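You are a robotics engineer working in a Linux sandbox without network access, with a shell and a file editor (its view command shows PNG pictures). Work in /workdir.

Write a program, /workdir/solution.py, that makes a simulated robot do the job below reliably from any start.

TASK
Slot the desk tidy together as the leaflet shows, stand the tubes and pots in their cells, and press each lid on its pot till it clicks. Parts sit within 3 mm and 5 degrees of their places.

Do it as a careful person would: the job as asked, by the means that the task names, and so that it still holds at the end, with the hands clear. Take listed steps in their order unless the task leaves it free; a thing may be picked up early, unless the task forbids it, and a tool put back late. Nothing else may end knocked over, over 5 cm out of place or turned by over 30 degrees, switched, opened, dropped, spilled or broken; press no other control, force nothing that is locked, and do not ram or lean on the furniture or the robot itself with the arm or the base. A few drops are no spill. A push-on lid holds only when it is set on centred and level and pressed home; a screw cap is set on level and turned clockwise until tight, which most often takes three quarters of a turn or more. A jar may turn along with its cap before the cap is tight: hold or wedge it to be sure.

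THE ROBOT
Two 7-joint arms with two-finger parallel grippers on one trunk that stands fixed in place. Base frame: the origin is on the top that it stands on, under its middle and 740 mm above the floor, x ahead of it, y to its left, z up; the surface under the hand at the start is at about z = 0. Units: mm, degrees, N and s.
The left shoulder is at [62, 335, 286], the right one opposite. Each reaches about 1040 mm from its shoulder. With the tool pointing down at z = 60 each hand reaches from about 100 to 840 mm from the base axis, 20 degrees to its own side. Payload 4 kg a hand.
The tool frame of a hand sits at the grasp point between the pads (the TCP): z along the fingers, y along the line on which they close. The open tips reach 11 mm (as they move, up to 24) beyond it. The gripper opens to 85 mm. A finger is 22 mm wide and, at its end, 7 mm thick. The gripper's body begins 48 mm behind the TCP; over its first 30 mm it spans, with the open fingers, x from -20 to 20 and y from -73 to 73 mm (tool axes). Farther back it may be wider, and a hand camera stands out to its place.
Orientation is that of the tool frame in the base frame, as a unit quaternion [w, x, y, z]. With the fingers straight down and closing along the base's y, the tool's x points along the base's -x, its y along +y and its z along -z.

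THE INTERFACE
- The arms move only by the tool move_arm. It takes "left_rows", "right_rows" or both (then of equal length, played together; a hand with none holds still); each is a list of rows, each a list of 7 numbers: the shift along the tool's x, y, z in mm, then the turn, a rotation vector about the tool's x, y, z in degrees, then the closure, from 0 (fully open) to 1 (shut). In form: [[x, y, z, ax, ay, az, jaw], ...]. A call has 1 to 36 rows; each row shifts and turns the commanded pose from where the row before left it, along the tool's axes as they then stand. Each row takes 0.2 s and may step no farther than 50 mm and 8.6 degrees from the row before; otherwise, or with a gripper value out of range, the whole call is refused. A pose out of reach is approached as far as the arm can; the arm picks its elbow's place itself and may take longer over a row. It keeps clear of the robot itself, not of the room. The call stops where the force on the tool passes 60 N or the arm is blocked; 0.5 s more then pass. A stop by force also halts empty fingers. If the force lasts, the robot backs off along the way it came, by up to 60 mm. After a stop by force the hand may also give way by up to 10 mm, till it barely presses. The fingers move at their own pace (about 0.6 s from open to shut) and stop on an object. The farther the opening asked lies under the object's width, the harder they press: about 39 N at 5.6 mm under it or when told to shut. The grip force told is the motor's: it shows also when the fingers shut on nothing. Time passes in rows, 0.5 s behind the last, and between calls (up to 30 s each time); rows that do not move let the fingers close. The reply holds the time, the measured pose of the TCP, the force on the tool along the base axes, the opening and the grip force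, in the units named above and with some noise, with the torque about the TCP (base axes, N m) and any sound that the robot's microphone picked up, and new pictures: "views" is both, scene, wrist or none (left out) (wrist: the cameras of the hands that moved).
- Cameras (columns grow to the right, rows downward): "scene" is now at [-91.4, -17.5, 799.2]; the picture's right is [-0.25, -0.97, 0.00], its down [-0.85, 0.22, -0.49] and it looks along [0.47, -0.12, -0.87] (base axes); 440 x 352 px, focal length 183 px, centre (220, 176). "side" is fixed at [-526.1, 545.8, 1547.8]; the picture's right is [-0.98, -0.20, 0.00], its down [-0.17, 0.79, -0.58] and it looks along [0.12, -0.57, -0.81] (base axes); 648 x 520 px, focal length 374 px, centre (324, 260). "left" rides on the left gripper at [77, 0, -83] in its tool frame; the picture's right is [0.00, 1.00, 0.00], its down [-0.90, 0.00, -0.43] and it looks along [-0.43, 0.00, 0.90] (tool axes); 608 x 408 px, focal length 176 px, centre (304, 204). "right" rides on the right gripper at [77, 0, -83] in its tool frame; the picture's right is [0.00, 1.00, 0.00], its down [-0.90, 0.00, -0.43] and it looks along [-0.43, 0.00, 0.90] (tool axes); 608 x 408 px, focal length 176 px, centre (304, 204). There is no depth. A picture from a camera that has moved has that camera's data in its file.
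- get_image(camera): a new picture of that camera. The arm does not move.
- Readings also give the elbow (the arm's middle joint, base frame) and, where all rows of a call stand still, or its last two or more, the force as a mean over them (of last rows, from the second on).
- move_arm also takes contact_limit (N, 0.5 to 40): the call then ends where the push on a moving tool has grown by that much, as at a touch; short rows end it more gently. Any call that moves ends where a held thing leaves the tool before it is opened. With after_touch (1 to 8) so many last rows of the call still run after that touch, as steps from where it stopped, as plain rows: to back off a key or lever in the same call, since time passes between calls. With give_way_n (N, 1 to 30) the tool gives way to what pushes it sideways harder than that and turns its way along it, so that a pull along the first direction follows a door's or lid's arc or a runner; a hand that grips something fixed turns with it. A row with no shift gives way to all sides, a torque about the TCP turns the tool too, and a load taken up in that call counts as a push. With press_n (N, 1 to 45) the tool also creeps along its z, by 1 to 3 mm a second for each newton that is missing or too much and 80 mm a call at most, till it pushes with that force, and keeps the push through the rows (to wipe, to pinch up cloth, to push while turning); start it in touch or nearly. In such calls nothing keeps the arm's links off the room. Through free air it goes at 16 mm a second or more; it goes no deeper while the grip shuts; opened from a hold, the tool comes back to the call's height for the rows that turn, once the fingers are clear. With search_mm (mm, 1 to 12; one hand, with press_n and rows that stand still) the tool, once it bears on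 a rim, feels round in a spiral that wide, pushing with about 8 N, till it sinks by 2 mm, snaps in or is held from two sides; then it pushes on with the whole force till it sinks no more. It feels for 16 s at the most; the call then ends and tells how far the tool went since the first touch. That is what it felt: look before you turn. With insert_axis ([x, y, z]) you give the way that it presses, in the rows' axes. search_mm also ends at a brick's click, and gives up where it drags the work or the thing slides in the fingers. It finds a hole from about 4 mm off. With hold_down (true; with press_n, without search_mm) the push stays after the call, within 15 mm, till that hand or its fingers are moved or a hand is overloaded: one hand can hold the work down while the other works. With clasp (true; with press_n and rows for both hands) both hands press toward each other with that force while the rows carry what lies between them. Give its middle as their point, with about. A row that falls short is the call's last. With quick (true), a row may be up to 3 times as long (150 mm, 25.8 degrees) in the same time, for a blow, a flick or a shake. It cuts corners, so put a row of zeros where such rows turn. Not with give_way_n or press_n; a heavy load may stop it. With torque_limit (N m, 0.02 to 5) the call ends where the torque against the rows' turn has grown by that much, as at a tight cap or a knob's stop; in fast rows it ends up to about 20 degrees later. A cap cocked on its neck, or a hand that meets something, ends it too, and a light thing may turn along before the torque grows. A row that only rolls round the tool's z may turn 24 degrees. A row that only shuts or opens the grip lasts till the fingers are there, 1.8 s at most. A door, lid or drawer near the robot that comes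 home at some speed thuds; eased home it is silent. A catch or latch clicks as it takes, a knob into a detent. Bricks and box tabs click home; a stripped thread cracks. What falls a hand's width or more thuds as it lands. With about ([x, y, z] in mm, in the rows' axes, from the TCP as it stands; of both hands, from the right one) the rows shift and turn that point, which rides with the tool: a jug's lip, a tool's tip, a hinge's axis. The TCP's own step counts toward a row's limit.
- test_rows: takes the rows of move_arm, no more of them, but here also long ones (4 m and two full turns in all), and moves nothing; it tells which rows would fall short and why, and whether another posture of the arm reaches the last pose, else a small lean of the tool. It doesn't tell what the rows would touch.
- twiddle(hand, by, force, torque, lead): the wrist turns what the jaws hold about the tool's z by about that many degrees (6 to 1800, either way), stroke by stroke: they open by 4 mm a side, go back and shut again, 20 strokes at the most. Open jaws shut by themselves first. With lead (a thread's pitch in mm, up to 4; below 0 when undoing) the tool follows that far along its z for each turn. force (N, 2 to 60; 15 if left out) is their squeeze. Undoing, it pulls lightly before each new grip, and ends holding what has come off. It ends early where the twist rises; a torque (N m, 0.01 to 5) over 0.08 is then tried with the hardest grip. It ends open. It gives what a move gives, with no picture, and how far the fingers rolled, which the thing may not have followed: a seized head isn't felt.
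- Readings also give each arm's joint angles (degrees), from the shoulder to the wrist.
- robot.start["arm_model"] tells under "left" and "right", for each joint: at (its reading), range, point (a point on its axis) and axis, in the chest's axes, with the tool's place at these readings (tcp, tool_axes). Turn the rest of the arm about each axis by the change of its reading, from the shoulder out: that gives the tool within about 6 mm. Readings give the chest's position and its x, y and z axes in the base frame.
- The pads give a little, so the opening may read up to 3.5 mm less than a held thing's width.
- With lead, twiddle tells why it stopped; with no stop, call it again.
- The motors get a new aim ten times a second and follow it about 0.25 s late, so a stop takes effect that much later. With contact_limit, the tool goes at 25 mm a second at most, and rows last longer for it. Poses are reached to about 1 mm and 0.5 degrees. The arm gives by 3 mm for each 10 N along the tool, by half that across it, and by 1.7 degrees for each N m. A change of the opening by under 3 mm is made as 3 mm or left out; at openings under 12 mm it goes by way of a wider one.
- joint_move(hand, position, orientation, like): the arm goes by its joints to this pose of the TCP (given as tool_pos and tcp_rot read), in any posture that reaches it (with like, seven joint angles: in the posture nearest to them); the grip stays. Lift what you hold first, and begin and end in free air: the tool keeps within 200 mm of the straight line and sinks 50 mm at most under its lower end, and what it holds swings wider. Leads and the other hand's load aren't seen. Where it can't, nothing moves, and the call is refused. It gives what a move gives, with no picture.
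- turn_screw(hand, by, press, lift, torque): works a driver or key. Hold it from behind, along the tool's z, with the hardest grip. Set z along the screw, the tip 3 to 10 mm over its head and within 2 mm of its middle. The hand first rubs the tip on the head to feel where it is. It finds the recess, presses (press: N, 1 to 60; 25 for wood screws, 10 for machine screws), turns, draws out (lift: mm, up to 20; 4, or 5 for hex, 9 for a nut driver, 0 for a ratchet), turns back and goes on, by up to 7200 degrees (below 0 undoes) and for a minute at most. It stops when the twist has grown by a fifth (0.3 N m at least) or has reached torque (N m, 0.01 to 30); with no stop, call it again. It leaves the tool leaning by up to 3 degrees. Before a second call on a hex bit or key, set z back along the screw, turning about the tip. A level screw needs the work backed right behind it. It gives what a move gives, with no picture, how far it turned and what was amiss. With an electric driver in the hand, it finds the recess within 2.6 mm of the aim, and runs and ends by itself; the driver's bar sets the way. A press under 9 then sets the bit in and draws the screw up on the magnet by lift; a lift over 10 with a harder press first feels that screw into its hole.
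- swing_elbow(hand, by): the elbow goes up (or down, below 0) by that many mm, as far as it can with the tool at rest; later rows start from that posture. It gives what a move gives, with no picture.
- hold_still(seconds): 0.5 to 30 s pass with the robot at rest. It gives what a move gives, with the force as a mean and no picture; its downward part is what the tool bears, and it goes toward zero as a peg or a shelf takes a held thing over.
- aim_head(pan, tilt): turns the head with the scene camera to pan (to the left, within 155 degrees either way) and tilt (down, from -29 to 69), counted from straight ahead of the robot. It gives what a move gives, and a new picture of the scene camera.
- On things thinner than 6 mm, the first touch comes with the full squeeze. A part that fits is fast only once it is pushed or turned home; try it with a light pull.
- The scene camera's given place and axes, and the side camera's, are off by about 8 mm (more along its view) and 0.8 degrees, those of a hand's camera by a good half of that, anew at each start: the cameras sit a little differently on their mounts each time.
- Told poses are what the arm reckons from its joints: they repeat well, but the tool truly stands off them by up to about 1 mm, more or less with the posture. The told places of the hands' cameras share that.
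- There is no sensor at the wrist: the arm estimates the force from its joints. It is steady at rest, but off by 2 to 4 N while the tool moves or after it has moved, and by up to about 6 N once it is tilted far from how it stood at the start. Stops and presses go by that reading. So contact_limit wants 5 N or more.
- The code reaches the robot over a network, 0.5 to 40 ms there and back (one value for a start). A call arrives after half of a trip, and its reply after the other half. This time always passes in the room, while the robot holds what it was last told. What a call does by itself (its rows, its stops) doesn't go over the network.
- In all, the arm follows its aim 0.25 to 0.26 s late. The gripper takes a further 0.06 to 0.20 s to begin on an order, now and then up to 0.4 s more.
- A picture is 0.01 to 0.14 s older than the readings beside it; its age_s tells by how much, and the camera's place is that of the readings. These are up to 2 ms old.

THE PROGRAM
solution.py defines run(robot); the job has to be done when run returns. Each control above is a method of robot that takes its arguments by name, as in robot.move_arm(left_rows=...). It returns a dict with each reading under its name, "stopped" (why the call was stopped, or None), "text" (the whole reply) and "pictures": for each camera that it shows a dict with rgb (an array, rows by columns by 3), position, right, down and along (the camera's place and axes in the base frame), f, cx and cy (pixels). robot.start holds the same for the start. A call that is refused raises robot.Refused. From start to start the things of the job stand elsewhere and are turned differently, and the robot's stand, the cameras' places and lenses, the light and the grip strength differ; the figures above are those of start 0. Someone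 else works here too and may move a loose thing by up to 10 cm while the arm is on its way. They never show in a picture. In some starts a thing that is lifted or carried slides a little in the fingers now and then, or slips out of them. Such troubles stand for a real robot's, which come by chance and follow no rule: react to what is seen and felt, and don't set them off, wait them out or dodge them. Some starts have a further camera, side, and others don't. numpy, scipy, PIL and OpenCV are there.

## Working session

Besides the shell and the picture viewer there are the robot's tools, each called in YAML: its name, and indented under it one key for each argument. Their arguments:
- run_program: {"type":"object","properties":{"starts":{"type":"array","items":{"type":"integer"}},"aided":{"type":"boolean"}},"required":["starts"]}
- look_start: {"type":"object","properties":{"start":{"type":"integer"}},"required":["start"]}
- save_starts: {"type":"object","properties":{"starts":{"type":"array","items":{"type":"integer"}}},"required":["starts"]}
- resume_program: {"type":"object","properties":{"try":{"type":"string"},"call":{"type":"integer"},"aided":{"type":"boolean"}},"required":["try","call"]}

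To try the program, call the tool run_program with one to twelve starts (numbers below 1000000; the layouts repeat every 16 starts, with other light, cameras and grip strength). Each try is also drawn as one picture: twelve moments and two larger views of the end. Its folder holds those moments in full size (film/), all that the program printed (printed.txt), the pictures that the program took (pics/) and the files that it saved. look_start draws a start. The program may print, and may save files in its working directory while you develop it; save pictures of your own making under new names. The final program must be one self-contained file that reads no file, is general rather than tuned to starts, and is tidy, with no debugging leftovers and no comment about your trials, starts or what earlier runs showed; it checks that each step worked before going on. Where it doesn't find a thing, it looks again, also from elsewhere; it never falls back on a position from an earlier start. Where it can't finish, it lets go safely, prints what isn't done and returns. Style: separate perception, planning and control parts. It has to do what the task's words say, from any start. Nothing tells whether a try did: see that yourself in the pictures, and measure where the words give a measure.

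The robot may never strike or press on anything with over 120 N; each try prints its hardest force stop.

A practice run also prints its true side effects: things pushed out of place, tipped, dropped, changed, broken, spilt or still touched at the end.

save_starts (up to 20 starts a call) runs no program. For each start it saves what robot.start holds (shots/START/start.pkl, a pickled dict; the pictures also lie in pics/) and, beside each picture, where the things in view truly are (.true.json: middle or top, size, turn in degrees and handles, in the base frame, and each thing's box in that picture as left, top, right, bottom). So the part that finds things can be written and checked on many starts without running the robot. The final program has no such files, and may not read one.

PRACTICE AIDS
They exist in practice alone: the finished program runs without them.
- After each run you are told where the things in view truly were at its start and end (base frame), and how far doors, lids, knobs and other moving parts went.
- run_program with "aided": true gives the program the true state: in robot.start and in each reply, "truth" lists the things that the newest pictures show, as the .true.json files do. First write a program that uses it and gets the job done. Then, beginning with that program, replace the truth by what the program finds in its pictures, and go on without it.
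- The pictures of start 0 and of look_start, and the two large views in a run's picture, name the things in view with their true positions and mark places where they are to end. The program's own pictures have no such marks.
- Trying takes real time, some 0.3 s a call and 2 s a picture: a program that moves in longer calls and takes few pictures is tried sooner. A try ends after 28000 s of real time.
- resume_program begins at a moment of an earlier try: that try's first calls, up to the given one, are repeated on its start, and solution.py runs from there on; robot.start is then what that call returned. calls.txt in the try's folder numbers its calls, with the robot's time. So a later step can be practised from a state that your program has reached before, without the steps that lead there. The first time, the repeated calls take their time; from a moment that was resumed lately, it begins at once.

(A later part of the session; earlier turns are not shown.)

```bash
cd /workdir/dev; cat > e.py <<'EOF'
from dv import *
V=views((34,143))
B=level(299.4,-38.5,0,-87.7)
for i,v in enumerate(V[:25]):
    if v.side=='left':
        if i in (8,9,16,17,18):
            f=find_bare_base(v); print(i,v.tag[:30],'bare',round(f.share(),2),f.count(),B.local(f.pose.pos),round(f.pose.yaw,1))
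        else:
            f=fit_edges([v],BASE_EDGES,B,(60,60,8,0,0,30),(7,5,3,2)); print(i,v.tag[:30],round(f.share(),2),f.count(),B.local(f.pose.pos),round(f.pose.yaw,1))
m,f=calibrate(V[10:16],B); d=CAMERA_MOUNT.inverse()@m; print(d.pos,turn_vector(d.rot),f.share(),f.pose.pos)
EOF
python3 e.py; grep -h calibrated ../runs/03[1-4]*/log.txt | awk '{print}' | sed 's/.*calibrated//' | grep -v -E "s(1.00|0.9)" | head
```

```text
8 views_from<survey<do<run bare 0.99 432 [  7.37 -12.08   9.02] -87.4
9 views_from<survey<do<run bare 1.0 434 [10.19  9.7  13.13] -87.7
10 views_from<set_camera_true<sur 0.99 432 [-2.69 10.91  8.19] -87.5
11 views_from<set_camera_true<sur 0.99 433 [8.51 7.33 6.97] -87.5
12 views_from<set_camera_true<sur 1.0 404 [ 8.63 -5.92  9.56] -87.7
13 views_from<set_camera_true<sur 0.98 427 [ 8.08 -9.95  6.03] -87.4
14 views_from<set_camera_true<sur 0.99 431 [-7.47 -8.92  8.42] -87.6
15 views_from<set_camera_true<sur 1.0 436 [-9.31 -8.96  9.29] -87.5
16 views_from<overview<set_camera bare 1.0 436 [ -6.57 -13.68   8.05] -87.5
17 views_from<overview<set_camera bare 1.0 436 [11.63 -6.06  9.05] -87.5
18 views_from<overview<set_camera bare 1.0 435 [ 4.42 12.01 10.66] -87.5
19 views_from<set_camera_true<sur 1.0 434 [-2.34 11.11  8.69] -87.5
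20 views_from<set_camera_true<sur 0.99 432 [8.7  7.14 7.56] -87.5
21 views_from<set_camera_true<sur 0.99 422 [ 8.3  -6.54  9.56] -87.6
22 views_from<set_camera_true<sur 0.95 413 [  7.7  -10.18   5.88] -87.4
23 views_from<set_camera_true<sur 1.0 435 [-7.28 -8.64  8.23] -87.6
24 views_from<set_camera_true<sur 0.99 431 [-9.67 -8.61  8.87] -87.6
[-6.48  2.65  9.49] [-0.23 -0.56 -0.04] 0.9647239263803681 [298.76 -38.07   0.  ]
 [-3.3 -0.9 -1.5] [0.1 0.1 0.3] s0.89 n2327 fl0 [228.4 -46.9   0. ] berr[0.4 0.1] 0.3
 [-2.6  2.1 10.7] [-0.1 -0.3 -0.2] s0.88 n2299 fl0 [231.  -15.1   0. ] berr[-1.9  0.6] 0.1
 [ 0.2 -0.4  7.6] [ 0.6 -0.  -0.2] s0.89 n2328 fl0 [202.7  18.3   0. ] berr[0.1 0.8] -0.5
 [0.7 2.7 8.8] [ 0.5  0.  -0.7] s0.87 n2253 fl0 [201.9  17.5   0. ] berr[ 0.4 -0.3] -0.5
 [ 0.2 -0.5  7.4] [ 0.6 -0.  -0.2] s0.89 n2304 fl0 [202.7  18.4   0. ] berr[-0.   0.8] -0.4
 [0.4 2.3 8.7] [ 0.4  0.1 -0.8] s0.87 n2258 fl0 [201.9  17.5   0. ] berr[ 0.4 -0.3] -0.6
 [-4.1 -0.2 -7. ] [0.2 0.1 0.2] s0.89 n2308 fl0 [170.9 -34.    0. ] berr[1.7 1.4] 0.4
 [-0.3  0.9 -1.8] [-0.4  0.1  0.5] s0.88 n2290 fl0 [201.7  18.3   0. ] berr[-0.4 -0.1] -0.4
 [  7.8 -10.    6.1] [-1.  -1.6  1.2] s0.40 n1038 fl0 [311.6 -49.    0. ] berr[-11.2 -12.5] 1.2
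 [ 2.9 -8.5  8.3] [-0.5 -0.5 -1.2] s0.45 n1163 fl0 [287.8 -32.1   0. ] berr[ 6.5 10.8] -1.4
```

```bash
cd /workdir; for s in 117 142; do echo == $s; cut -c1-150 runs/034_start$s/log.txt | grep -v -E "track|confirm|swing|refound|neighbour|pinching|righted" | sed -n '14,75p'; done
```

```text
== 117
122 v21 PART sloping panel 1 left 13 [ 0.   0.  46.3] 0 0.0 0.0
144 v23   grip [354.1 213.1  51.9] F[ 1.5 -0.5  0.6] op3.9 
146 v24 EVENT drop sloping panel 1 10 [279.9   7.1 208.5]
146 v24   DROPPED [279.9   7.1 208.5] F[ 0.8 -0.2 -0.3] op12.0 
172 v29   searched sloping panel 1 0.57 [265.4  48.8  16.8] 90 err[-0.2  0.4  0.3] tilt90
172 v29 PINCH sloping panel 1 right 5 [212.4  28.5  36.2] lean0 w45.3 to45
215 v29   pinched [211.5  28.1  37.4] F[ 0.1 -2.6  3.7] op44.9  off [-0.9 -0.4  1.2]
232 v32   offered s0.92 n193 fl22 err[ 0.5 -0.6 -0.1] tilt45 own err[ 0.6 -0.6  0.3] tilt45 45.5 guess err[-0.4  1.7 -2.4] tilt45 5 [ 0.   0.  46.3]
240 v32   grip [395.9  27.7 282. ] F[ 0.4 -0.8 -0.4] op3.9 
277 v36   checked s0.82 n173 fl14 err[-0.2  0.4  1.2] tilt0 guess err[-0.3  0.5  0.3] tilt0 moved [-0.2 -0.  -0.9] [-0.1  0.1 -0.1]
293 v39   seated [-0.  -1.8 -1.4] 0.1 [277.9   8.2  52.4] F[-0.1  0.   5.6] op3.9  held err[ 1.  -0.3  1.9] tilt0
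304 v40   inspect sloping panel 1 s0.82 n14 fl14 [0.5 0. ] TRUE[ 0.5 -1.5  0.5] tilt0
304 v40 PART sloping panel 2 left 15 [ 0.   0.  46.3] 0 0.0 0.0
322 v42   grip [354.  178.9  52. ] F[ 1.1 -1.1 -0.8] op3.9 
323 v43 EVENT drop sloping panel 2 8 [298.   -7.9 206.6]
323 v43   DROPPED [298.   -7.9 206.6] F[ 0.4  0.  -1.3] op12.0 
353 v48   searched sloping panel 2 0.02 [ 298.2 -103.6   12.7] 21 err[-90.5   0.5  31.4] tilt8
353 v48 PART sloping panel 3 left 13 [ 0.   0.  46.3] 0 0.0 0.0
378 v50   grip [354.  145.2  52.5] F[ 1.1 -1.  -0.4] op3.9 
381 v51 EVENT drop sloping panel 3 9 [304.1 -67.  204.9]
381 v51   DROPPED [304.1 -67.  204.9] F[ 0.   0.6 -0.9] op12.0 
408 v56   searched sloping panel 3 0.60 [283.4 -25.3  16.7] 90 err[-0.3  0.1  0.4] tilt90
408 v56 PINCH sloping panel 3 right 15 [233.2 -51.6  36.2] lean0 w45.3 to45
445 v56   pinched [233.6 -50.5  37.6] F[-1.8  0.5  5.4] op44.9  off [0.4 1.1 1.4]
462 v59   offered s0.95 n201 fl22 err[0.3 0.3 0.1] tilt44 own err[0.8 0.2 1.1] tilt44 45.0 guess err[-1.   1.3 -1.1] tilt44 6 [ 0.   0.  46.3]
471 v59   grip [398.5  29.4 282.7] F[-1.9 -1.4 -1.7] op3.9 
508 v63   checked s0.78 n163 fl10 err[-0.5 -0.4  1.1] tilt0 guess err[-1.  -0.1  1.3] tilt0 moved [-0.4  0.4  0.2] [ 0.2 -0.1 -0.3]
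527 v66   seated [ 0.3 -1.6 -1. ] 0.4 [ 297.  -102.4   52. ] F[ 0.4 -0.1  4.7] op3.9  held err[ 0.4 -0.7  1.5] tilt0
537 v67   inspect sloping panel 3 s0.82 n14 fl14 [0.4 0. ] TRUE[ 0.3 -0.9  0.5] tilt0
537 v67 PART sloping panel 4 left 6 [ 0.   0.  46.3] 0 0.0 0.0
546 v69   grip [355.5 111.2  52.3] F[ 0.3 -0.8  1.3] op3.9 
548 v70 EVENT drop sloping panel 4 9 [ 313.5 -119.3  208.4]
548 v70   DROPPED [ 313.5 -119.3  208.4] F[ 0.1  0.2 -0.5] op12.0 
584 v75   searched sloping panel 4 0.47 [315.9 -75.6  15.5] 23 err[-0.1 -0.7  0.9] tilt22
584 v75 PART sloping panel 4 left 43 [ 0.   0.  46.3] 0 0.0 0.0
608 v75   astride [318.2 -96.1  95.9] F[-1.  -0.2  1. ] op14.5 TOUCH [318.3 -95.8  83.6]
608 v75   missed [318.2 -96.1  95.9] F[-1.  -0.2  1. ] op14.5 TOUCH
642 v80   searched sloping panel 4 0.64 [315.7 -75.6  15.3] 23 err[-0.1 -0.6  1.1] tilt22
642 v80 PART sloping panel 4 left 68 [ 0.  12.  49.3] 0 0.0 0.0
670 v80   astride [330.7 -95.8  98.6] F[ 1.  -0.5  0.4] op14.0 TOUCH [330.4 -95.3  86.1]
670 v80   missed [330.7 -95.8  98.6] F[ 1.  -0.5  0.4] op14.0 TOUCH
704 v85   searched sloping panel 4 0.61 [315.9 -75.6  15.4] 23 err[-0.2 -0.7  1. ] tilt22
704 v85 PART sloping panel 4 left 70 [  0.  -12.   43.3] 0 0.0 0.0
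729 v85   astride [306.6 -96.9  92.6] F[0.7 0.2 1.1] op13.6 TOUCH [306.4 -96.3  80.6]
729 v85   missed [306.6 -96.9  92.6] F[0.7 0.2 1.1] op13.6 TOUCH
758 v90   searched sloping panel 4 0.61 [315.8 -75.7  15.3] 23 err[-0.2 -0.7  1. ] tilt22
758 v90 PART sloping panel 4 left 98 [ 0.  28.  53.3] 0 0.0 0.0
782 v90   astride [346.6 -95.3 101.4] F[ 0.  -2.5 -1. ] op14.5 TOUCH [346.5 -94.8  89.9]
782 v90   missed [346.6 -95.3 101.4] F[ 0.  -2.5 -1. ] op14.5 TOUCH
817 v95   searched sloping panel 4 0.63 [315.8 -75.9  15.4] 23 err[-0.4 -0.7  0.8] tilt22
817 v95 PART sloping panel 4 left 100 [ 0.  44.  82.3] 0 0.0 0.0
844 v95   astride [363.  -93.5  93.3] F[ 0.2 -1.8  1.4] op14.0  [362.7 -94.2  93.7]
853 v95   grip [359.7 -70.6  98.2] F[ 0.2 -3.9  0.2] op8.5 
853 v95   missed [359.7 -70.6  98.2] F[ 0.2 -3.9  0.2] op8.5 
890 v100   searched sloping panel 4 0.63 [316.9 -73.4  16.8] 90 err[ 0.2 -0.4 -0.6] tilt90
890 v100 PINCH sloping panel 4 left 90 [261.7 -60.3  36.2] lean0 w45.3 to45
922 v100   missed [261.8 -61.1  72.6] F[-1.1 -1.8  0.2] op56.4 TOUCH
945 v105   searched sloping panel 4 0.61 [317.  -73.5  16.8] 90 err[ 0.2 -0.5 -0.5] tilt90
945 v105 PINCH sloping panel 4 None
945 v105 DRAG right pull 25 [312.7 -45.8  43.1] [21.7 12.5  0. ]
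997 v105   dragged [334.5 -32.9  43.5] F[-2.3 -0.9  6. ] op0.0 
1025 v110   searched sloping panel 4 0.75 [319.  -73.1  16.8] 90 err[ 0.2 -1.6  0.2] tilt90
== 142
129 v21 PART sloping panel 1 right 11 [ 0.   0.  46.3] 0 0.0 0.0
157 v23   grip [355.9 163.   51.8] F[-0.5  0.1  2.1] op4.1 
159 v24 EVENT drop sloping panel 1 6 [326.1  66.8 209.2]
159 v24   DROPPED [326.1  66.8 209.2] F[0.5 1.1 1.9] op12.0 
194 v29   searched sloping panel 1 0.61 [343.8 115.4  17.3] 26 err[-0.2 -0.3 -0.3] tilt25
194 v29 PART sloping panel 1 right 78 [ 0.  44.  82.3] 0 0.0 0.0
218 v29   astride [389.1  89.8  93.7] F[ 0.8 -0.1  2.6] op13.7  [388.7  89.6  94. ]
222 v29   grip [387.3 117.4  99. ] F[ 0.4 -1.7  1.9] op4.1 
253 v33   checked s0.86 n180 fl14 err[ 0.2  0.3 -0.2] tilt0 guess err[ 0.   0.5 -1.5] tilt0 moved [-0.6  0.4 -1.4] [0.1 0.6 0.2]
271 v36   seated [-0.   2.  -0.1] 0.2 [350.5   6.   90. ] F[-2.2 -0.9  9.6] op4.1  held err[-0.1 -0.3  0.6] tilt0
278 v37   inspect sloping panel 1 s0.88 n15 fl15 [1.1 0. ] TRUE[ 0.9 -0.1  0.5] tilt0
278 v37 PART sloping panel 2 right 10 [ 0.   0.  46.3] 0 0.0 0.0
288 v39   grip [355.1 128.8  52.4] F[-0.2 -1.4  1.7] op4.1 
290 v40 EVENT drop sloping panel 2 9 [308.2 -51.9 208.2]
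290 v40   DROPPED [308.2 -51.9 208.2] F[ 0.3 -0.1  1.2] op12.0 
319 v45   searched sloping panel 2 0.73 [311.8 -47.4  16.6] 90 err[-0.4  0.3  0.1] tilt90
319 v45 PINCH sloping panel 2 right 8 [259.8 -70.   36. ] lean0 w45.3 to45
349 v45   pinched [260.1 -69.8  36.9] F[ 0.1 -0.6  4.8] op45.1  off [0.3 0.2 0.9]
366 v48   offered s0.92 n185 fl21 err[-0.5 -0.5  0.2] tilt46 own err[ 0.3 -0.8  1.5] tilt46 45.8 guess err[-0.3  0.8  0. ] tilt46 7 [ 0.   0.  46.3]
373 v48   grip [397.9  31.5 279.9] F[ 0.2  0.5 -1.3] op4.1 
409 v52   checked s0.77 n161 fl4 err[-1.8 -0.1 -1. ] tilt0 guess err[-1.  -0.7  0.4] tilt0 moved [-0.  -0.1  1.4] [0.7 1.5 0.7]
428 v55   seated [-0.2  2.7  0.9] 0.6 [311.6 -52.9  52.6] F[-2.2 -0.5  1.9] op4.1  SLIP[ 0.  -0.  -0.   0.5  0.   0. ] held err[-0.9 -0.7 -0.4] tilt0
438 v56   inspect sloping panel 2 s0.82 n14 fl14 [0.5 0. ] TRUE[-0.  -0.   0.5] tilt0
438 v56 PART sloping panel 3 left 16 [ 0.   0.  53.3] 0 0.0 0.0
446 v58   grip [355.6  94.1  58.8] F[-0.5  1.6 -0.5] op4.1 
448 v59 EVENT drop sloping panel 3 6 [334.   -7.2 213.4]
448 v59   DROPPED [334.   -7.2 213.4] F[-0.1  1.   0.8] op12.0 
476 v64   searched sloping panel 3 0.17 [335.4  -2.7  13. ] 1 err[-20.  10. -16.] tilt37
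476 v64 PART sloping panel 4 left 23 [ 0.  28.  53.3] 0 0.0 0.0
510 v66   grip [384.   60.6  58.6] F[-1.5  1.1  0.7] op4.1 
512 v67 EVENT drop sloping panel 4 6 [362.9 -51.5 221.4]
512 v67   DROPPED [362.9 -51.5 221.4] F[-0.8  3.5  0.5] op12.0 
544 v72   searched sloping panel 4 0.63 [333.3  46.6   9.9] 42 err[ 0.3 -0.3 -2.7] tilt40
594 v77   searched sloping panel 4 0.65 [333.4  47.4   7.6] 41 err[-0.5 -0.3 -0.4] tilt40
594 v77 PART sloping panel 4 left 37 [ 0.  44.  57.3] 0 0.0 0.0
621 v77   astride [370.4   6.2 103.3] F[-0.6  0.4 -0.3] op16.3 TOUCH [372.2   6.5  77.1]
621 v77   missed [370.4   6.2 103.3] F[-0.6  0.4 -0.3] op16.3 TOUCH
651 v82   searched sloping panel 4 0.76 [333.2  46.9   6.7] 40 err[-0.9 -0.  -0.1] tilt41
651 v82 PART sloping panel 4 left 44 [ 0.  28.  60.3] 0 0.0 0.0
678 v82   astride [354.3   7.7  99.7] F[-1.7  1.9  2. ] op16.8 TOUCH [356.3   9.1  72.6]
678 v82   missed [354.3   7.7  99.7] F[-1.7  1.9  2. ] op16.8 TOUCH
708 v87   searched sloping panel 4 0.73 [333.2  46.8   6.3] 40 err[-0.5 -0.1 -0.6] tilt40
708 v87 PART sloping panel 4 left 130 [ 0.  12.  63.3] 0 0.0 0.0
734 v87   astride [338.6  12.1  90.5] F[-0.2  2.6  1.5] op16.3 TOUCH [340.5  11.7  68.1]
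734 v87   missed [338.6  12.1  90.5] F[-0.2  2.6  1.5] op16.3 TOUCH
764 v92   searched sloping panel 4 0.71 [333.2  47.    5.8] 40 err[-0.6 -0.1 -0.1] tilt40
764 v92 PART sloping panel 4 left 151 [  0.  -60.   45.3] 0 0.0 0.0
793 v92   astride [269.7  23.4  48.1] F[-0.3  0.9  1.1] op16.1  [269.9  23.5  48.7]
802 v92   grip [270.2  44.8  47.5] F[ 1.  -0.9 -0.4] op7.9 
802 v92   missed [270.2  44.8  47.5] F[ 1.  -0.9 -0.4] op7.9 
831 v97   searched sloping panel 4 0.52 [346.   43.9   3.3] 3 err[ 0.  -0.1  1.2] tilt0
831 v97 PART sloping panel 4 left 40 [ 0.  44.  64.3] 0 0.0 0.0
862 v97   astride [389.7  40.4  86.3] F[-0.3  0.7  0.9] op14.4  [390.2  40.6  87.2]
869 v97   grip [389.7  44.   67.2] F[-0.8 -0.1 -0.1] op7.9 
869 v97   missed [389.7  44.   67.2] F[-0.8 -0.1 -0.1] op7.9 
898 v102   searched sloping panel 4 0.57 [346.7  41.3   3.3] 1 err[-0.5 -0.3  1.2] tilt0
898 v102 PART sloping panel 4 left 39 [ 0.  28.  67.3] 0 0.0 0.0
927 v102   astride [373.9  41.6  83.2] F[-0.4  1.2  1.5] op14.4  [373.8  41.7  83.9]
934 v102   grip [374.1  41.2  71.2] F[-1.7  2.9  1.2] op7.9 
934 v102   missed [374.1  41.2  71.2] F[-1.7  2.9  1.2] op7.9 
964 v107   searched sloping panel 4 0.65 [346.7  38.8   3.3] 1 err[-0.9 -0.4  1.2] tilt0
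964 v107 PART sloping panel 4 left 42 [ 0.  44.  71.3] 0 0.0 0.0
```

```bash
cd /workdir/dev; cat > e1.py <<'EOF'
from ed import *
cut('25','def find_bare_base(view):','def tidy_edges','''def fit_bare_base(view, area, yaws, spins):
    """The base as one view shows it, with a camera that may sit some way off its told place.

    Its grooves are sought at the yaws, and its red edge at the spins from there."""
    plain = BASE_EDGES[BASE_EDGES.label == GROOVE_EDGE]
    (_, guess), = area.search([view], BASE_EDGES[BASE_EDGES.label != RED_EDGE], yaws)
    guess = fit_edges([view], plain, guess, (60, 0, 10, 0, 0, 30), (3, 2)).pose
    fits = [fit_edges([view], BASE_EDGES, guess.nudged([0, along, 0, 0, 0, spin]), (60, 60, 10, 0, 0, 30), (3, 2, 2))
            for spin in spins for along in (-3.5, 3.5)]
    return max(fits, key=lambda fit: front_redness([view], fit.pose) + fit.share())


def find_bare_base(view):
    return fit_bare_base(view, Area(*TABLE, 3.0), np.arange(0.0, 180.0, 3.0), (0.0, 180.0))


''')
sub('25','''    places = [fit_edges([view], BASE_EDGES, base, (60, 60, 8, 0, 0, 30), (7, 5, 3, 2)) for view in views]
''','''    places = [max(fit_edges([view], BASE_EDGES, base, (60, 60, 8, 0, 0, 30), (7, 5, 3, 2)),
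                  fit_bare_base(view, around(base.pos, 170.0, 3.0), base.yaw + np.arange(-6.0, 7.0, 3.0), (0.0,)),
                  key=Fit.share) for view in views]
''')
EOF
python3 e1.py; cat > e.py <<'EOF'
from dv import *
import time
V=views((34,143))
for a,b,k in ((10,16,8),(10,16,9),(19,25,16),(19,25,17),(19,25,18),(2,8,0)):
    for v in V: v.remount(CAMERA_MOUNT)
    B=find_bare_base(V[k]).pose; t=time.time()
    m,f=calibrate(V[a:b],B); d=CAMERA_MOUNT.inverse()@m; print(d.pos,turn_vector(d.rot),f.share(),f.pose.pos,round(f.pose.yaw,1),round(time.time()-t,1))
EOF
python3 e.py; cd ..; for s in 140 141; do echo == $s; cut -c1-140 runs/034_start$s/log.txt | grep -v -E "track|confirm|swing|refound|neighbour|pinching|righted|offered|checked" | sed -n '14,62p'; done
```

```text
[-6.47  2.67  9.49] [-0.23 -0.56 -0.04] 0.9662576687116564 [298.77 -38.08   0.  ] -87.7 0.9
[-6.48  2.67  9.5 ] [-0.23 -0.56 -0.04] 0.9647239263803681 [298.76 -38.08   0.  ] -87.7 0.9
[-6.4   2.74  9.77] [-0.17 -0.56 -0.11] 0.9774464831804281 [298.83 -38.22   0.  ] -87.6 1.0
[-6.41  2.75  9.77] [-0.17 -0.56 -0.1 ] 0.9774464831804281 [298.83 -38.22   0.  ] -87.6 0.9
[-6.41  2.74  9.77] [-0.17 -0.56 -0.1 ] 0.97782874617737 [298.83 -38.22   0.  ] -87.6 1.0
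[ 0.87 -5.4  -1.08] [ 0.4  -0.56  0.  ] 0.9977002683020314 [299.44 -38.52   0.  ] -87.7 1.0
== 140
127 v21 PART sloping panel 1 right 11 [ 0.   0.  46.3] 0 0.0 0.0
153 v23   grip [355.1 162.9  52.2] F[1.5 1.2 2.4] op3.8 
155 v24 EVENT drop sloping panel 1 9 [310.9  -0.5 207.1]
155 v24   DROPPED [310.9  -0.5 207.1] F[0.4 0.1 0. ] op11.9 
189 v29   searched sloping panel 1 0.65 [310.5  10.1  16.6] 90 err[-0.4 -0.4 -0.4] tilt90
189 v29 PINCH sloping panel 1 right 6 [258.6 -12.6  36.1] lean0 w45.3 to45
219 v29   pinched [259.2 -12.3  37.1] F[ 1.2 -1.2  5.2] op45.1  off [0.6 0.3 1. ]
245 v32   grip [398.9  32.5 283.1] F[ 0.8 -0.2  0.8] op3.8 
299 v39   seated [0.3 1.8 0.4] 0.2 [314.1  -0.1  51.9] F[-1.9  1.   8.2] op3.8  held err[-0.1  0.5  0.1] tilt0
309 v40   inspect sloping panel 1 s0.82 n14 fl14 [0.7 0. ] TRUE[0.  1.5 0.5] tilt0
309 v40 PART sloping panel 2 left 13 [ 0.   0.  46.3] 0 0.0 0.0
317 v42   grip [356.1 128.5  51.4] F[0.2 0.3 2.1] op3.8 
319 v43 EVENT drop sloping panel 2 6 [331.4  18.3 206.5]
319 v43   DROPPED [331.4  18.3 206.5] F[ 1.1  0.1 -0.9] op11.9 
347 v48   searched sloping panel 2 0.29 [314.1  -0.5   6.7] 0 err[-0.4 -0.3  0.8] tilt0
347 v48 PART sloping panel 2 left 11 [ 0.   0.  46.3] 0 0.0 0.0
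372 v48   astride [314.7   0.2  79.8] F[ 0.3 -1.7  1.2] op14.3  [314.5  -0.4  80. ]
375 v48   grip [314.5   0.   52.3] F[-0.1 -2.9  1. ] op3.8 
425 v55   seated [ 0.6 -0.9  0.6] 1.4 [314.6 -56.7  55.3] F[1.1 1.  8.6] op3.8  SLIP[ 0.   1.  -0.5 -1.5 -0.   0. ] held err[ 0.3 -0.4  3. ]
433 v56   inspect sloping panel 2 s0.88 n15 fl15 [0.7 0. ] TRUE[1.  0.5 3.5] tilt3
433 v56 PART sloping panel 3 left 11 [ 0.   0.  46.3] 0 0.0 0.0
441 v58   grip [355.3  95.2  52. ] F[ 1.4 -1.2  0.4] op3.8 
443 v59 EVENT drop sloping panel 3 6 [334.9  -9.3 208.2]
443 v59   DROPPED [334.9  -9.3 208.2] F[ 0.2  1.4 -1.9] op11.9 
470 v64   searched sloping panel 3 0.51 [331.8  75.5  16.5] 23 err[-1.   0.3  0.6] tilt23
520 v69   searched sloping panel 3 0.77 [331.9  75.7  16.7] 23 err[-0.7  0.2  0.5] tilt23
520 v69 PART sloping panel 3 left 37 [ 0.   0.  66.3] 0 0.0 0.0
546 v69   astride [333.1  55.5  84.1] F[ 0.5 -1.1 -0.7] op13.6  [333.4  55.3  84.7]
550 v69   grip [331.7  76.3  82.5] F[ 0.  -1.3  0.3] op3.8 
597 v76   seated [ 0.1  2.4 -0.7] 0.1 [ 317.5 -112.7   73.3] F[ 0.1 -0.5  3.5] op3.8  held err[0.3 0.1 1.2] tilt0
605 v77   inspect sloping panel 3 s0.82 n14 fl14 [0.4 0. ] TRUE[0.  0.5 0.5] tilt0
605 v77 PART sloping panel 4 left 19 [ 0.   0.  53.3] 0 0.0 0.0
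615 v79   grip [356.2  61.5  59.4] F[-0.8 -1.9 -1.3] op3.8 
617 v80 EVENT drop sloping panel 4 3 [356.2  61.2 215.2]
617 v80   DROPPED [356.2  61.2 215.2] F[-0.8 -1.9 -1.2] op11.9 
644 v85   searched sloping panel 4 0.89 [354.4  64.   14.6] 65 err[-0.1 -0.5 -0.1] tilt66
644 v85 PINCH sloping panel 4 right 29 [301.7  50.5  42.4] lean25 w45.3 to45
691 v85   missed [301.2  53.   47.9] F[1.  0.4 1.8] op56.7 TOUCH
721 v90   searched sloping panel 4 0.87 [354.6  64.2  14.5] 66 err[-0.4 -0.6  0.1] tilt66
721 v90 PINCH sloping panel 4 left 31 [406.7  32.7  35.6] lean12 w70.6 to45
766 v90   missed [407.   32.9  41.6] F[ 1.5 -1.7  0.2] op84.0 TOUCH
795 v95   searched sloping panel 4 0.84 [354.6  64.2  14.2] 66 err[-0.8 -0.6  0.2] tilt67
795 v95 PINCH sloping panel 4 right 41 [319.3  48.   41.9] lean24 w49.6 to45
841 v95   missed [319.4  50.7  46.7] F[0.9 3.  7.8] op61.9 
869 v100   searched sloping panel 4 0.87 [354.7  64.1  14.8] 67 err[-0.7 -0.7 -0.1] tilt67
869 v100 PINCH sloping panel 4 left 109 [406.8  32.4  35.7] lean12 w70.7 to45
869 v100 DRAG left pull 27 [354.7  39.2  52.1] [ 0. 45.  0.]
917 v100   dragged [354.7  80.   39.8] F[-0.4 -7.7  6.3] op0.0 
942 v105   searched sloping panel 4 0.90 [354.4  64.1  14.5] 66 err[-0.7 -0.4  0. ] tilt67
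== 141
142 v26   found yellow pot lid 0.40 [507.8 303. ] 
142 v26 PART sloping panel 1 left 14 [ 0.   0.  46.3] 0 0.0 0.0
164 v28   grip [354.9 262.3  51.8] F[ 1.3 -0.5  2.5] op4.0 
166 v29 EVENT drop sloping panel 1 7 [297.1 130.9 208.1]
166 v29   DROPPED [297.1 130.9 208.1] F[0.3 1.  1.2] op12.1 
189 v34   searched sloping panel 1 0.60 [307.  182.9  17. ] 35 err[-0.6  0.5 -0.4] tilt34
189 v34 PART sloping panel 1 left 39 [ 0.   0.  66.3] 0 0.0 0.0
216 v34   astride [310.6 153.2  78.9] F[-0.2 -1.2  2.3] op14.3  [310.7 153.3  79.1]
221 v34   grip [306.8 182.7  83.2] F[ 1.9 -1.3  1.1] op4.0 
270 v41   seated [ 0.2  1.8 -0.7] 0.1 [283.9  98.3  74.1] F[-0.7  4.5  9.3] op4.0  held err[-0.6 -0.4  1.2] tilt0
279 v42   inspect sloping panel 1 s0.76 n13 fl13 [ 0.6 -0. ] TRUE[0.  0.  0.5] tilt0
279 v42 PART sloping panel 2 left 15 [ 0.   0.  46.3] 0 0.0 0.0
298 v44   grip [354.1 229.1  51.8] F[ 1.9 -0.6  1. ] op4.0 
300 v45 EVENT drop sloping panel 2 7 [297.2  79.6 208.5]
300 v45   DROPPED [297.2  79.6 208.5] F[ 2.4 -1.3  0.7] op12.1 
326 v50   searched sloping panel 2 0.17 [310.5 126.7  24.8] 15 err[ 13.1  -6.6 -24.1] tilt27
326 v50 PART sloping panel 3 left 9 [ 0.   0.  46.3] 0 0.0 0.0
357 v52   grip [354.7 195.1  51.5] F[2.6 0.3 0.9] op4.0 
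359 v53 EVENT drop sloping panel 3 6 [318.9  90.7 205.6]
359 v53   DROPPED [318.9  90.7 205.6] F[2.2 2.3 0.2] op12.1 
386 v58   searched sloping panel 3 0.19 [340.3 129.9  22.3] 18 err[ 11.8  -8.5 -20.9] tilt28
386 v58 PART sloping panel 4 left 21 [ 0.  28.  53.3] 0 0.0 0.0
419 v60   grip [383.4 160.8  59. ] F[ 2.6 -1.5  1.8] op4.0 
421 v61 EVENT drop sloping panel 4 7 [341.5  29.1 223.9]
421 v61   DROPPED [341.5  29.1 223.9] F[1.3 0.7 0.5] op12.1 
450 v66   searched sloping panel 4 0.85 [328.8  66.7  17.1] 90 err[ 0.1  0.3 -0.8] tilt90
450 v66 PINCH sloping panel 4 left 16 [382.2  33.4  30.6] lean0 w71.3 to45
490 v66   pinched [382.3  33.4  30.5] F[ 1.2 -0.4  1.8] op62.0  off [ 0.1 -0.  -0.1]
490 v66   missed [382.3  33.4  30.5] F[ 1.2 -0.4  1.8] op62.0 
518 v71   searched sloping panel 4 0.87 [326.4  71.7  16.6] 90 err[-0.4  0.5 -0.7] tilt90
518 v71 PINCH sloping panel 4 left 20 [379.9  38.8  30.1] lean0 w71.3 to45
556 v71   pinched [379.7  39.   30. ] F[1.6 1.4 3.1] op70.4  off [-0.2  0.2 -0.1]
575 v74   grip [398.3 -41.9 292.3] F[-0.1  0.9  1.5] op4.0 
621 v81   seated [-0.3  2.2 -0. ] 0.6 [285.7 -68.7  67. ] F[-1.8 -2.4  7.9] op4.0  held err[ 0.2 -0.1  0.5] tilt0
629 v82   inspect sloping panel 4 s0.94 n16 fl16 [0.5 0. ] TRUE[0.  1.  0.5] tilt0
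655 v87   searched sloping panel 2 0.77 [327.7 147.    8.7] 43 err[ 0.6 -0.  -0.2] tilt42
655 v87 PART sloping panel 2 right 33 [ 0.  44.  57.3] 0 0.0 0.0
686 v87   astride [376.3 103.3  87.5] F[-0.8 -0.2  1.2] op17.6 TOUCH [375.3 104.3  70.9]
686 v87   missed [376.3 103.3  87.5] F[-0.8 -0.2  1.2] op17.6 TOUCH
721 v92   searched sloping panel 2 0.81 [328.1 147.6   6.9] 43 err[ 0.2  0.4 -0.6] tilt42
721 v92 PART sloping panel 2 right 62 [  0.  -60.   38.3] 0 0.0 0.0
752 v92   astride [269.8 123.1  66.2] F[0.3 1.6 0.5] op16.7 TOUCH [269.2 123.8  54.6]
752 v92   missed [269.8 123.1  66.2] F[0.3 1.6 0.5] op16.7 TOUCH
790 v97   searched sloping panel 2 0.73 [328.4 147.4   4.5] 44 err[0.2 0.  0.2] tilt43
790 v97 PART sloping panel 2 right 149 [ 0.  28.  53.3] 0 0.0 0.0
822 v97   astride [352.  107.3  99.2] F[-0.1  0.6  1.4] op17.6 TOUCH [353.1 107.4  67.5]
822 v97   missed [352.  107.3  99.2] F[-0.1  0.6  1.4] op17.6 TOUCH
855 v102   searched sloping panel 2 0.79 [328.2 147.6   4.6] 43 err[ 0.   0.2 -0.3] tilt43
855 v102 PART sloping panel 2 right 135 [  0.  -44.   42.3] 0 0.0 0.0
```

```bash
cd /workdir/dev; cat > e.py <<'EOF'
from dd import *
ims=[]; keep=[]
for run,n in (((34,117),49),((34,140),49),((34,141),51),((34,142),65)):
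    c=next(c for c in cases([run]) if c.n==n); keep.append(c)
    T={tuple(t['centre']):t for v in c.views for t in v.truth if t['name']=='sloping panel'}
    print(run,c.part.name,[(k,t['tilt'],t['yaw'],t.get('foot_top_z')) for k,t in T.items() if abs(k[0]-355)>1.5 or t['tilt']>1])
    t=c.scene.base.apply(SLOPING[0].home.pos)+[0,0,30]
    for v in c.views[:5]:
        q=v.project(t[None])[0]; x,y=int(np.clip(q[0],90,518)),int(np.clip(q[1],85,323))
        ims.append(pic(v,1.6,(x-90,y-85,x+90,y+85)))
save('/workdir/pics/m.png',ims,5)
pickle.dump([(c.run,c.n) for c in keep],open('/tmp/keep.pkl','wb'))
EOF
python3 e.py
```

```text
bash: 16145 Killed                     python3 e.py
```

View /workdir/pics/m.png

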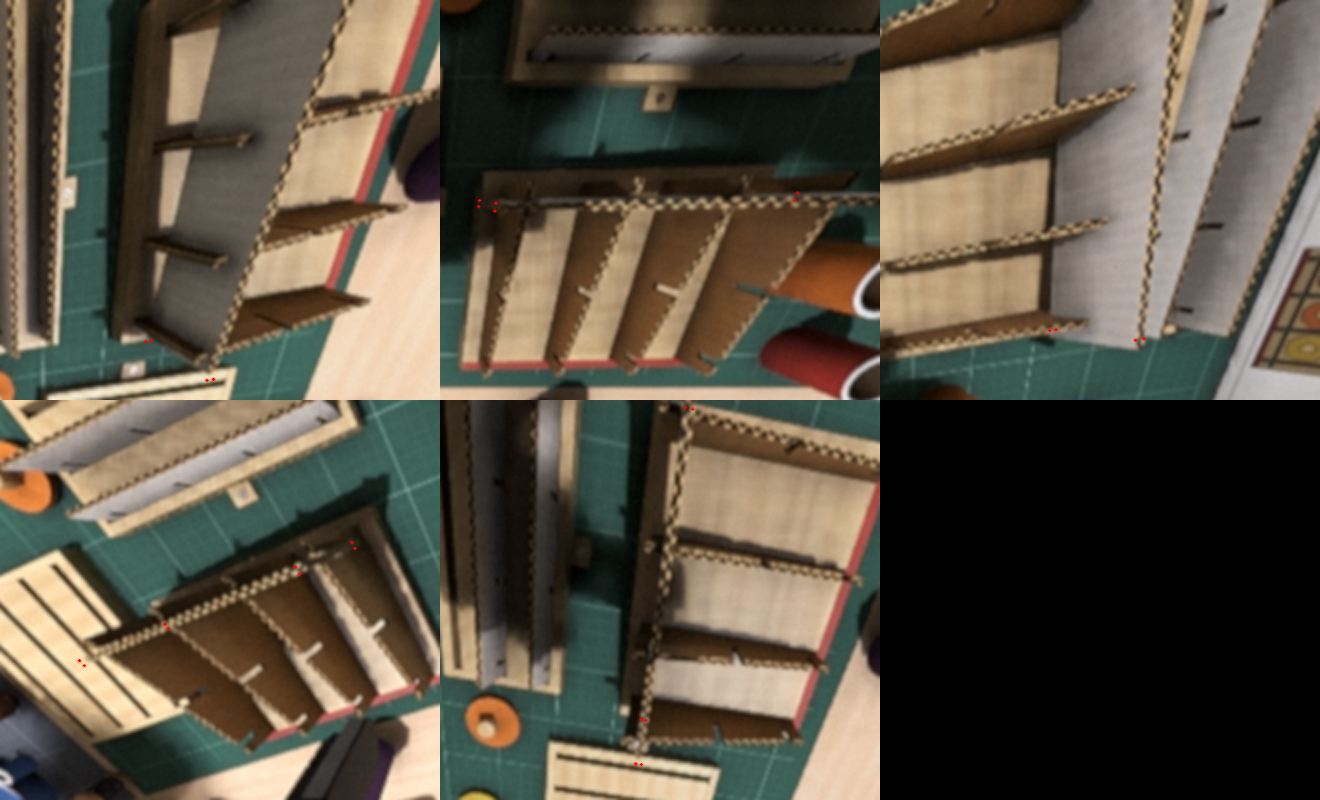

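```bash
cd /workdir/dev; ls; wc -l src/*; cat final.sh build.sh
```

```text
a.py
b.py
build.sh
cal0.py
dd.py
drops.py
dv.py
e.py
e1.py
e2.py
e3.py
e4.py
e5.py
e6.py
e7.py
e8.py
e9.py
ed.py
fallback_016.py
final.sh
g1.py
g2.py
g3.py
lg.sh
lint.py
log.txt
mk_survey.py
mont.py
pr.sh
rec.py
resume.py
short.py
sm.sh
src
src_pre_tidy
sv.py
sy.py
t.py
t2.py
t3.py
tplan.py
vt.py
xlib.py
   155 src/00_head.py
    29 src/05_robot.py
   206 src/10_kit.py
   248 src/20_view.py
    56 src/22_search.py
   131 src/25_base.py
   115 src/26_parts.py
   292 src/27_fallen.py
    61 src/28_held.py
   523 src/35_plan.py
   176 src/40_arm.py
   739 src/50_job.py
  2731 total
#!/bin/bash
cd /workdir; cat dev/src/*.py | grep -v '^ *note(' > solution.py; python3 -c "import ast;ast.parse(open('solution.py').read())" && wc -l solution.py; python3 -m pyflakes solution.py 2>/dev/null
#!/bin/bash
cd /workdir; cat dev/src/*.py "$@" > solution.py; python3 -c "import ast;ast.parse(open('solution.py').read())" && wc -l solution.py
```

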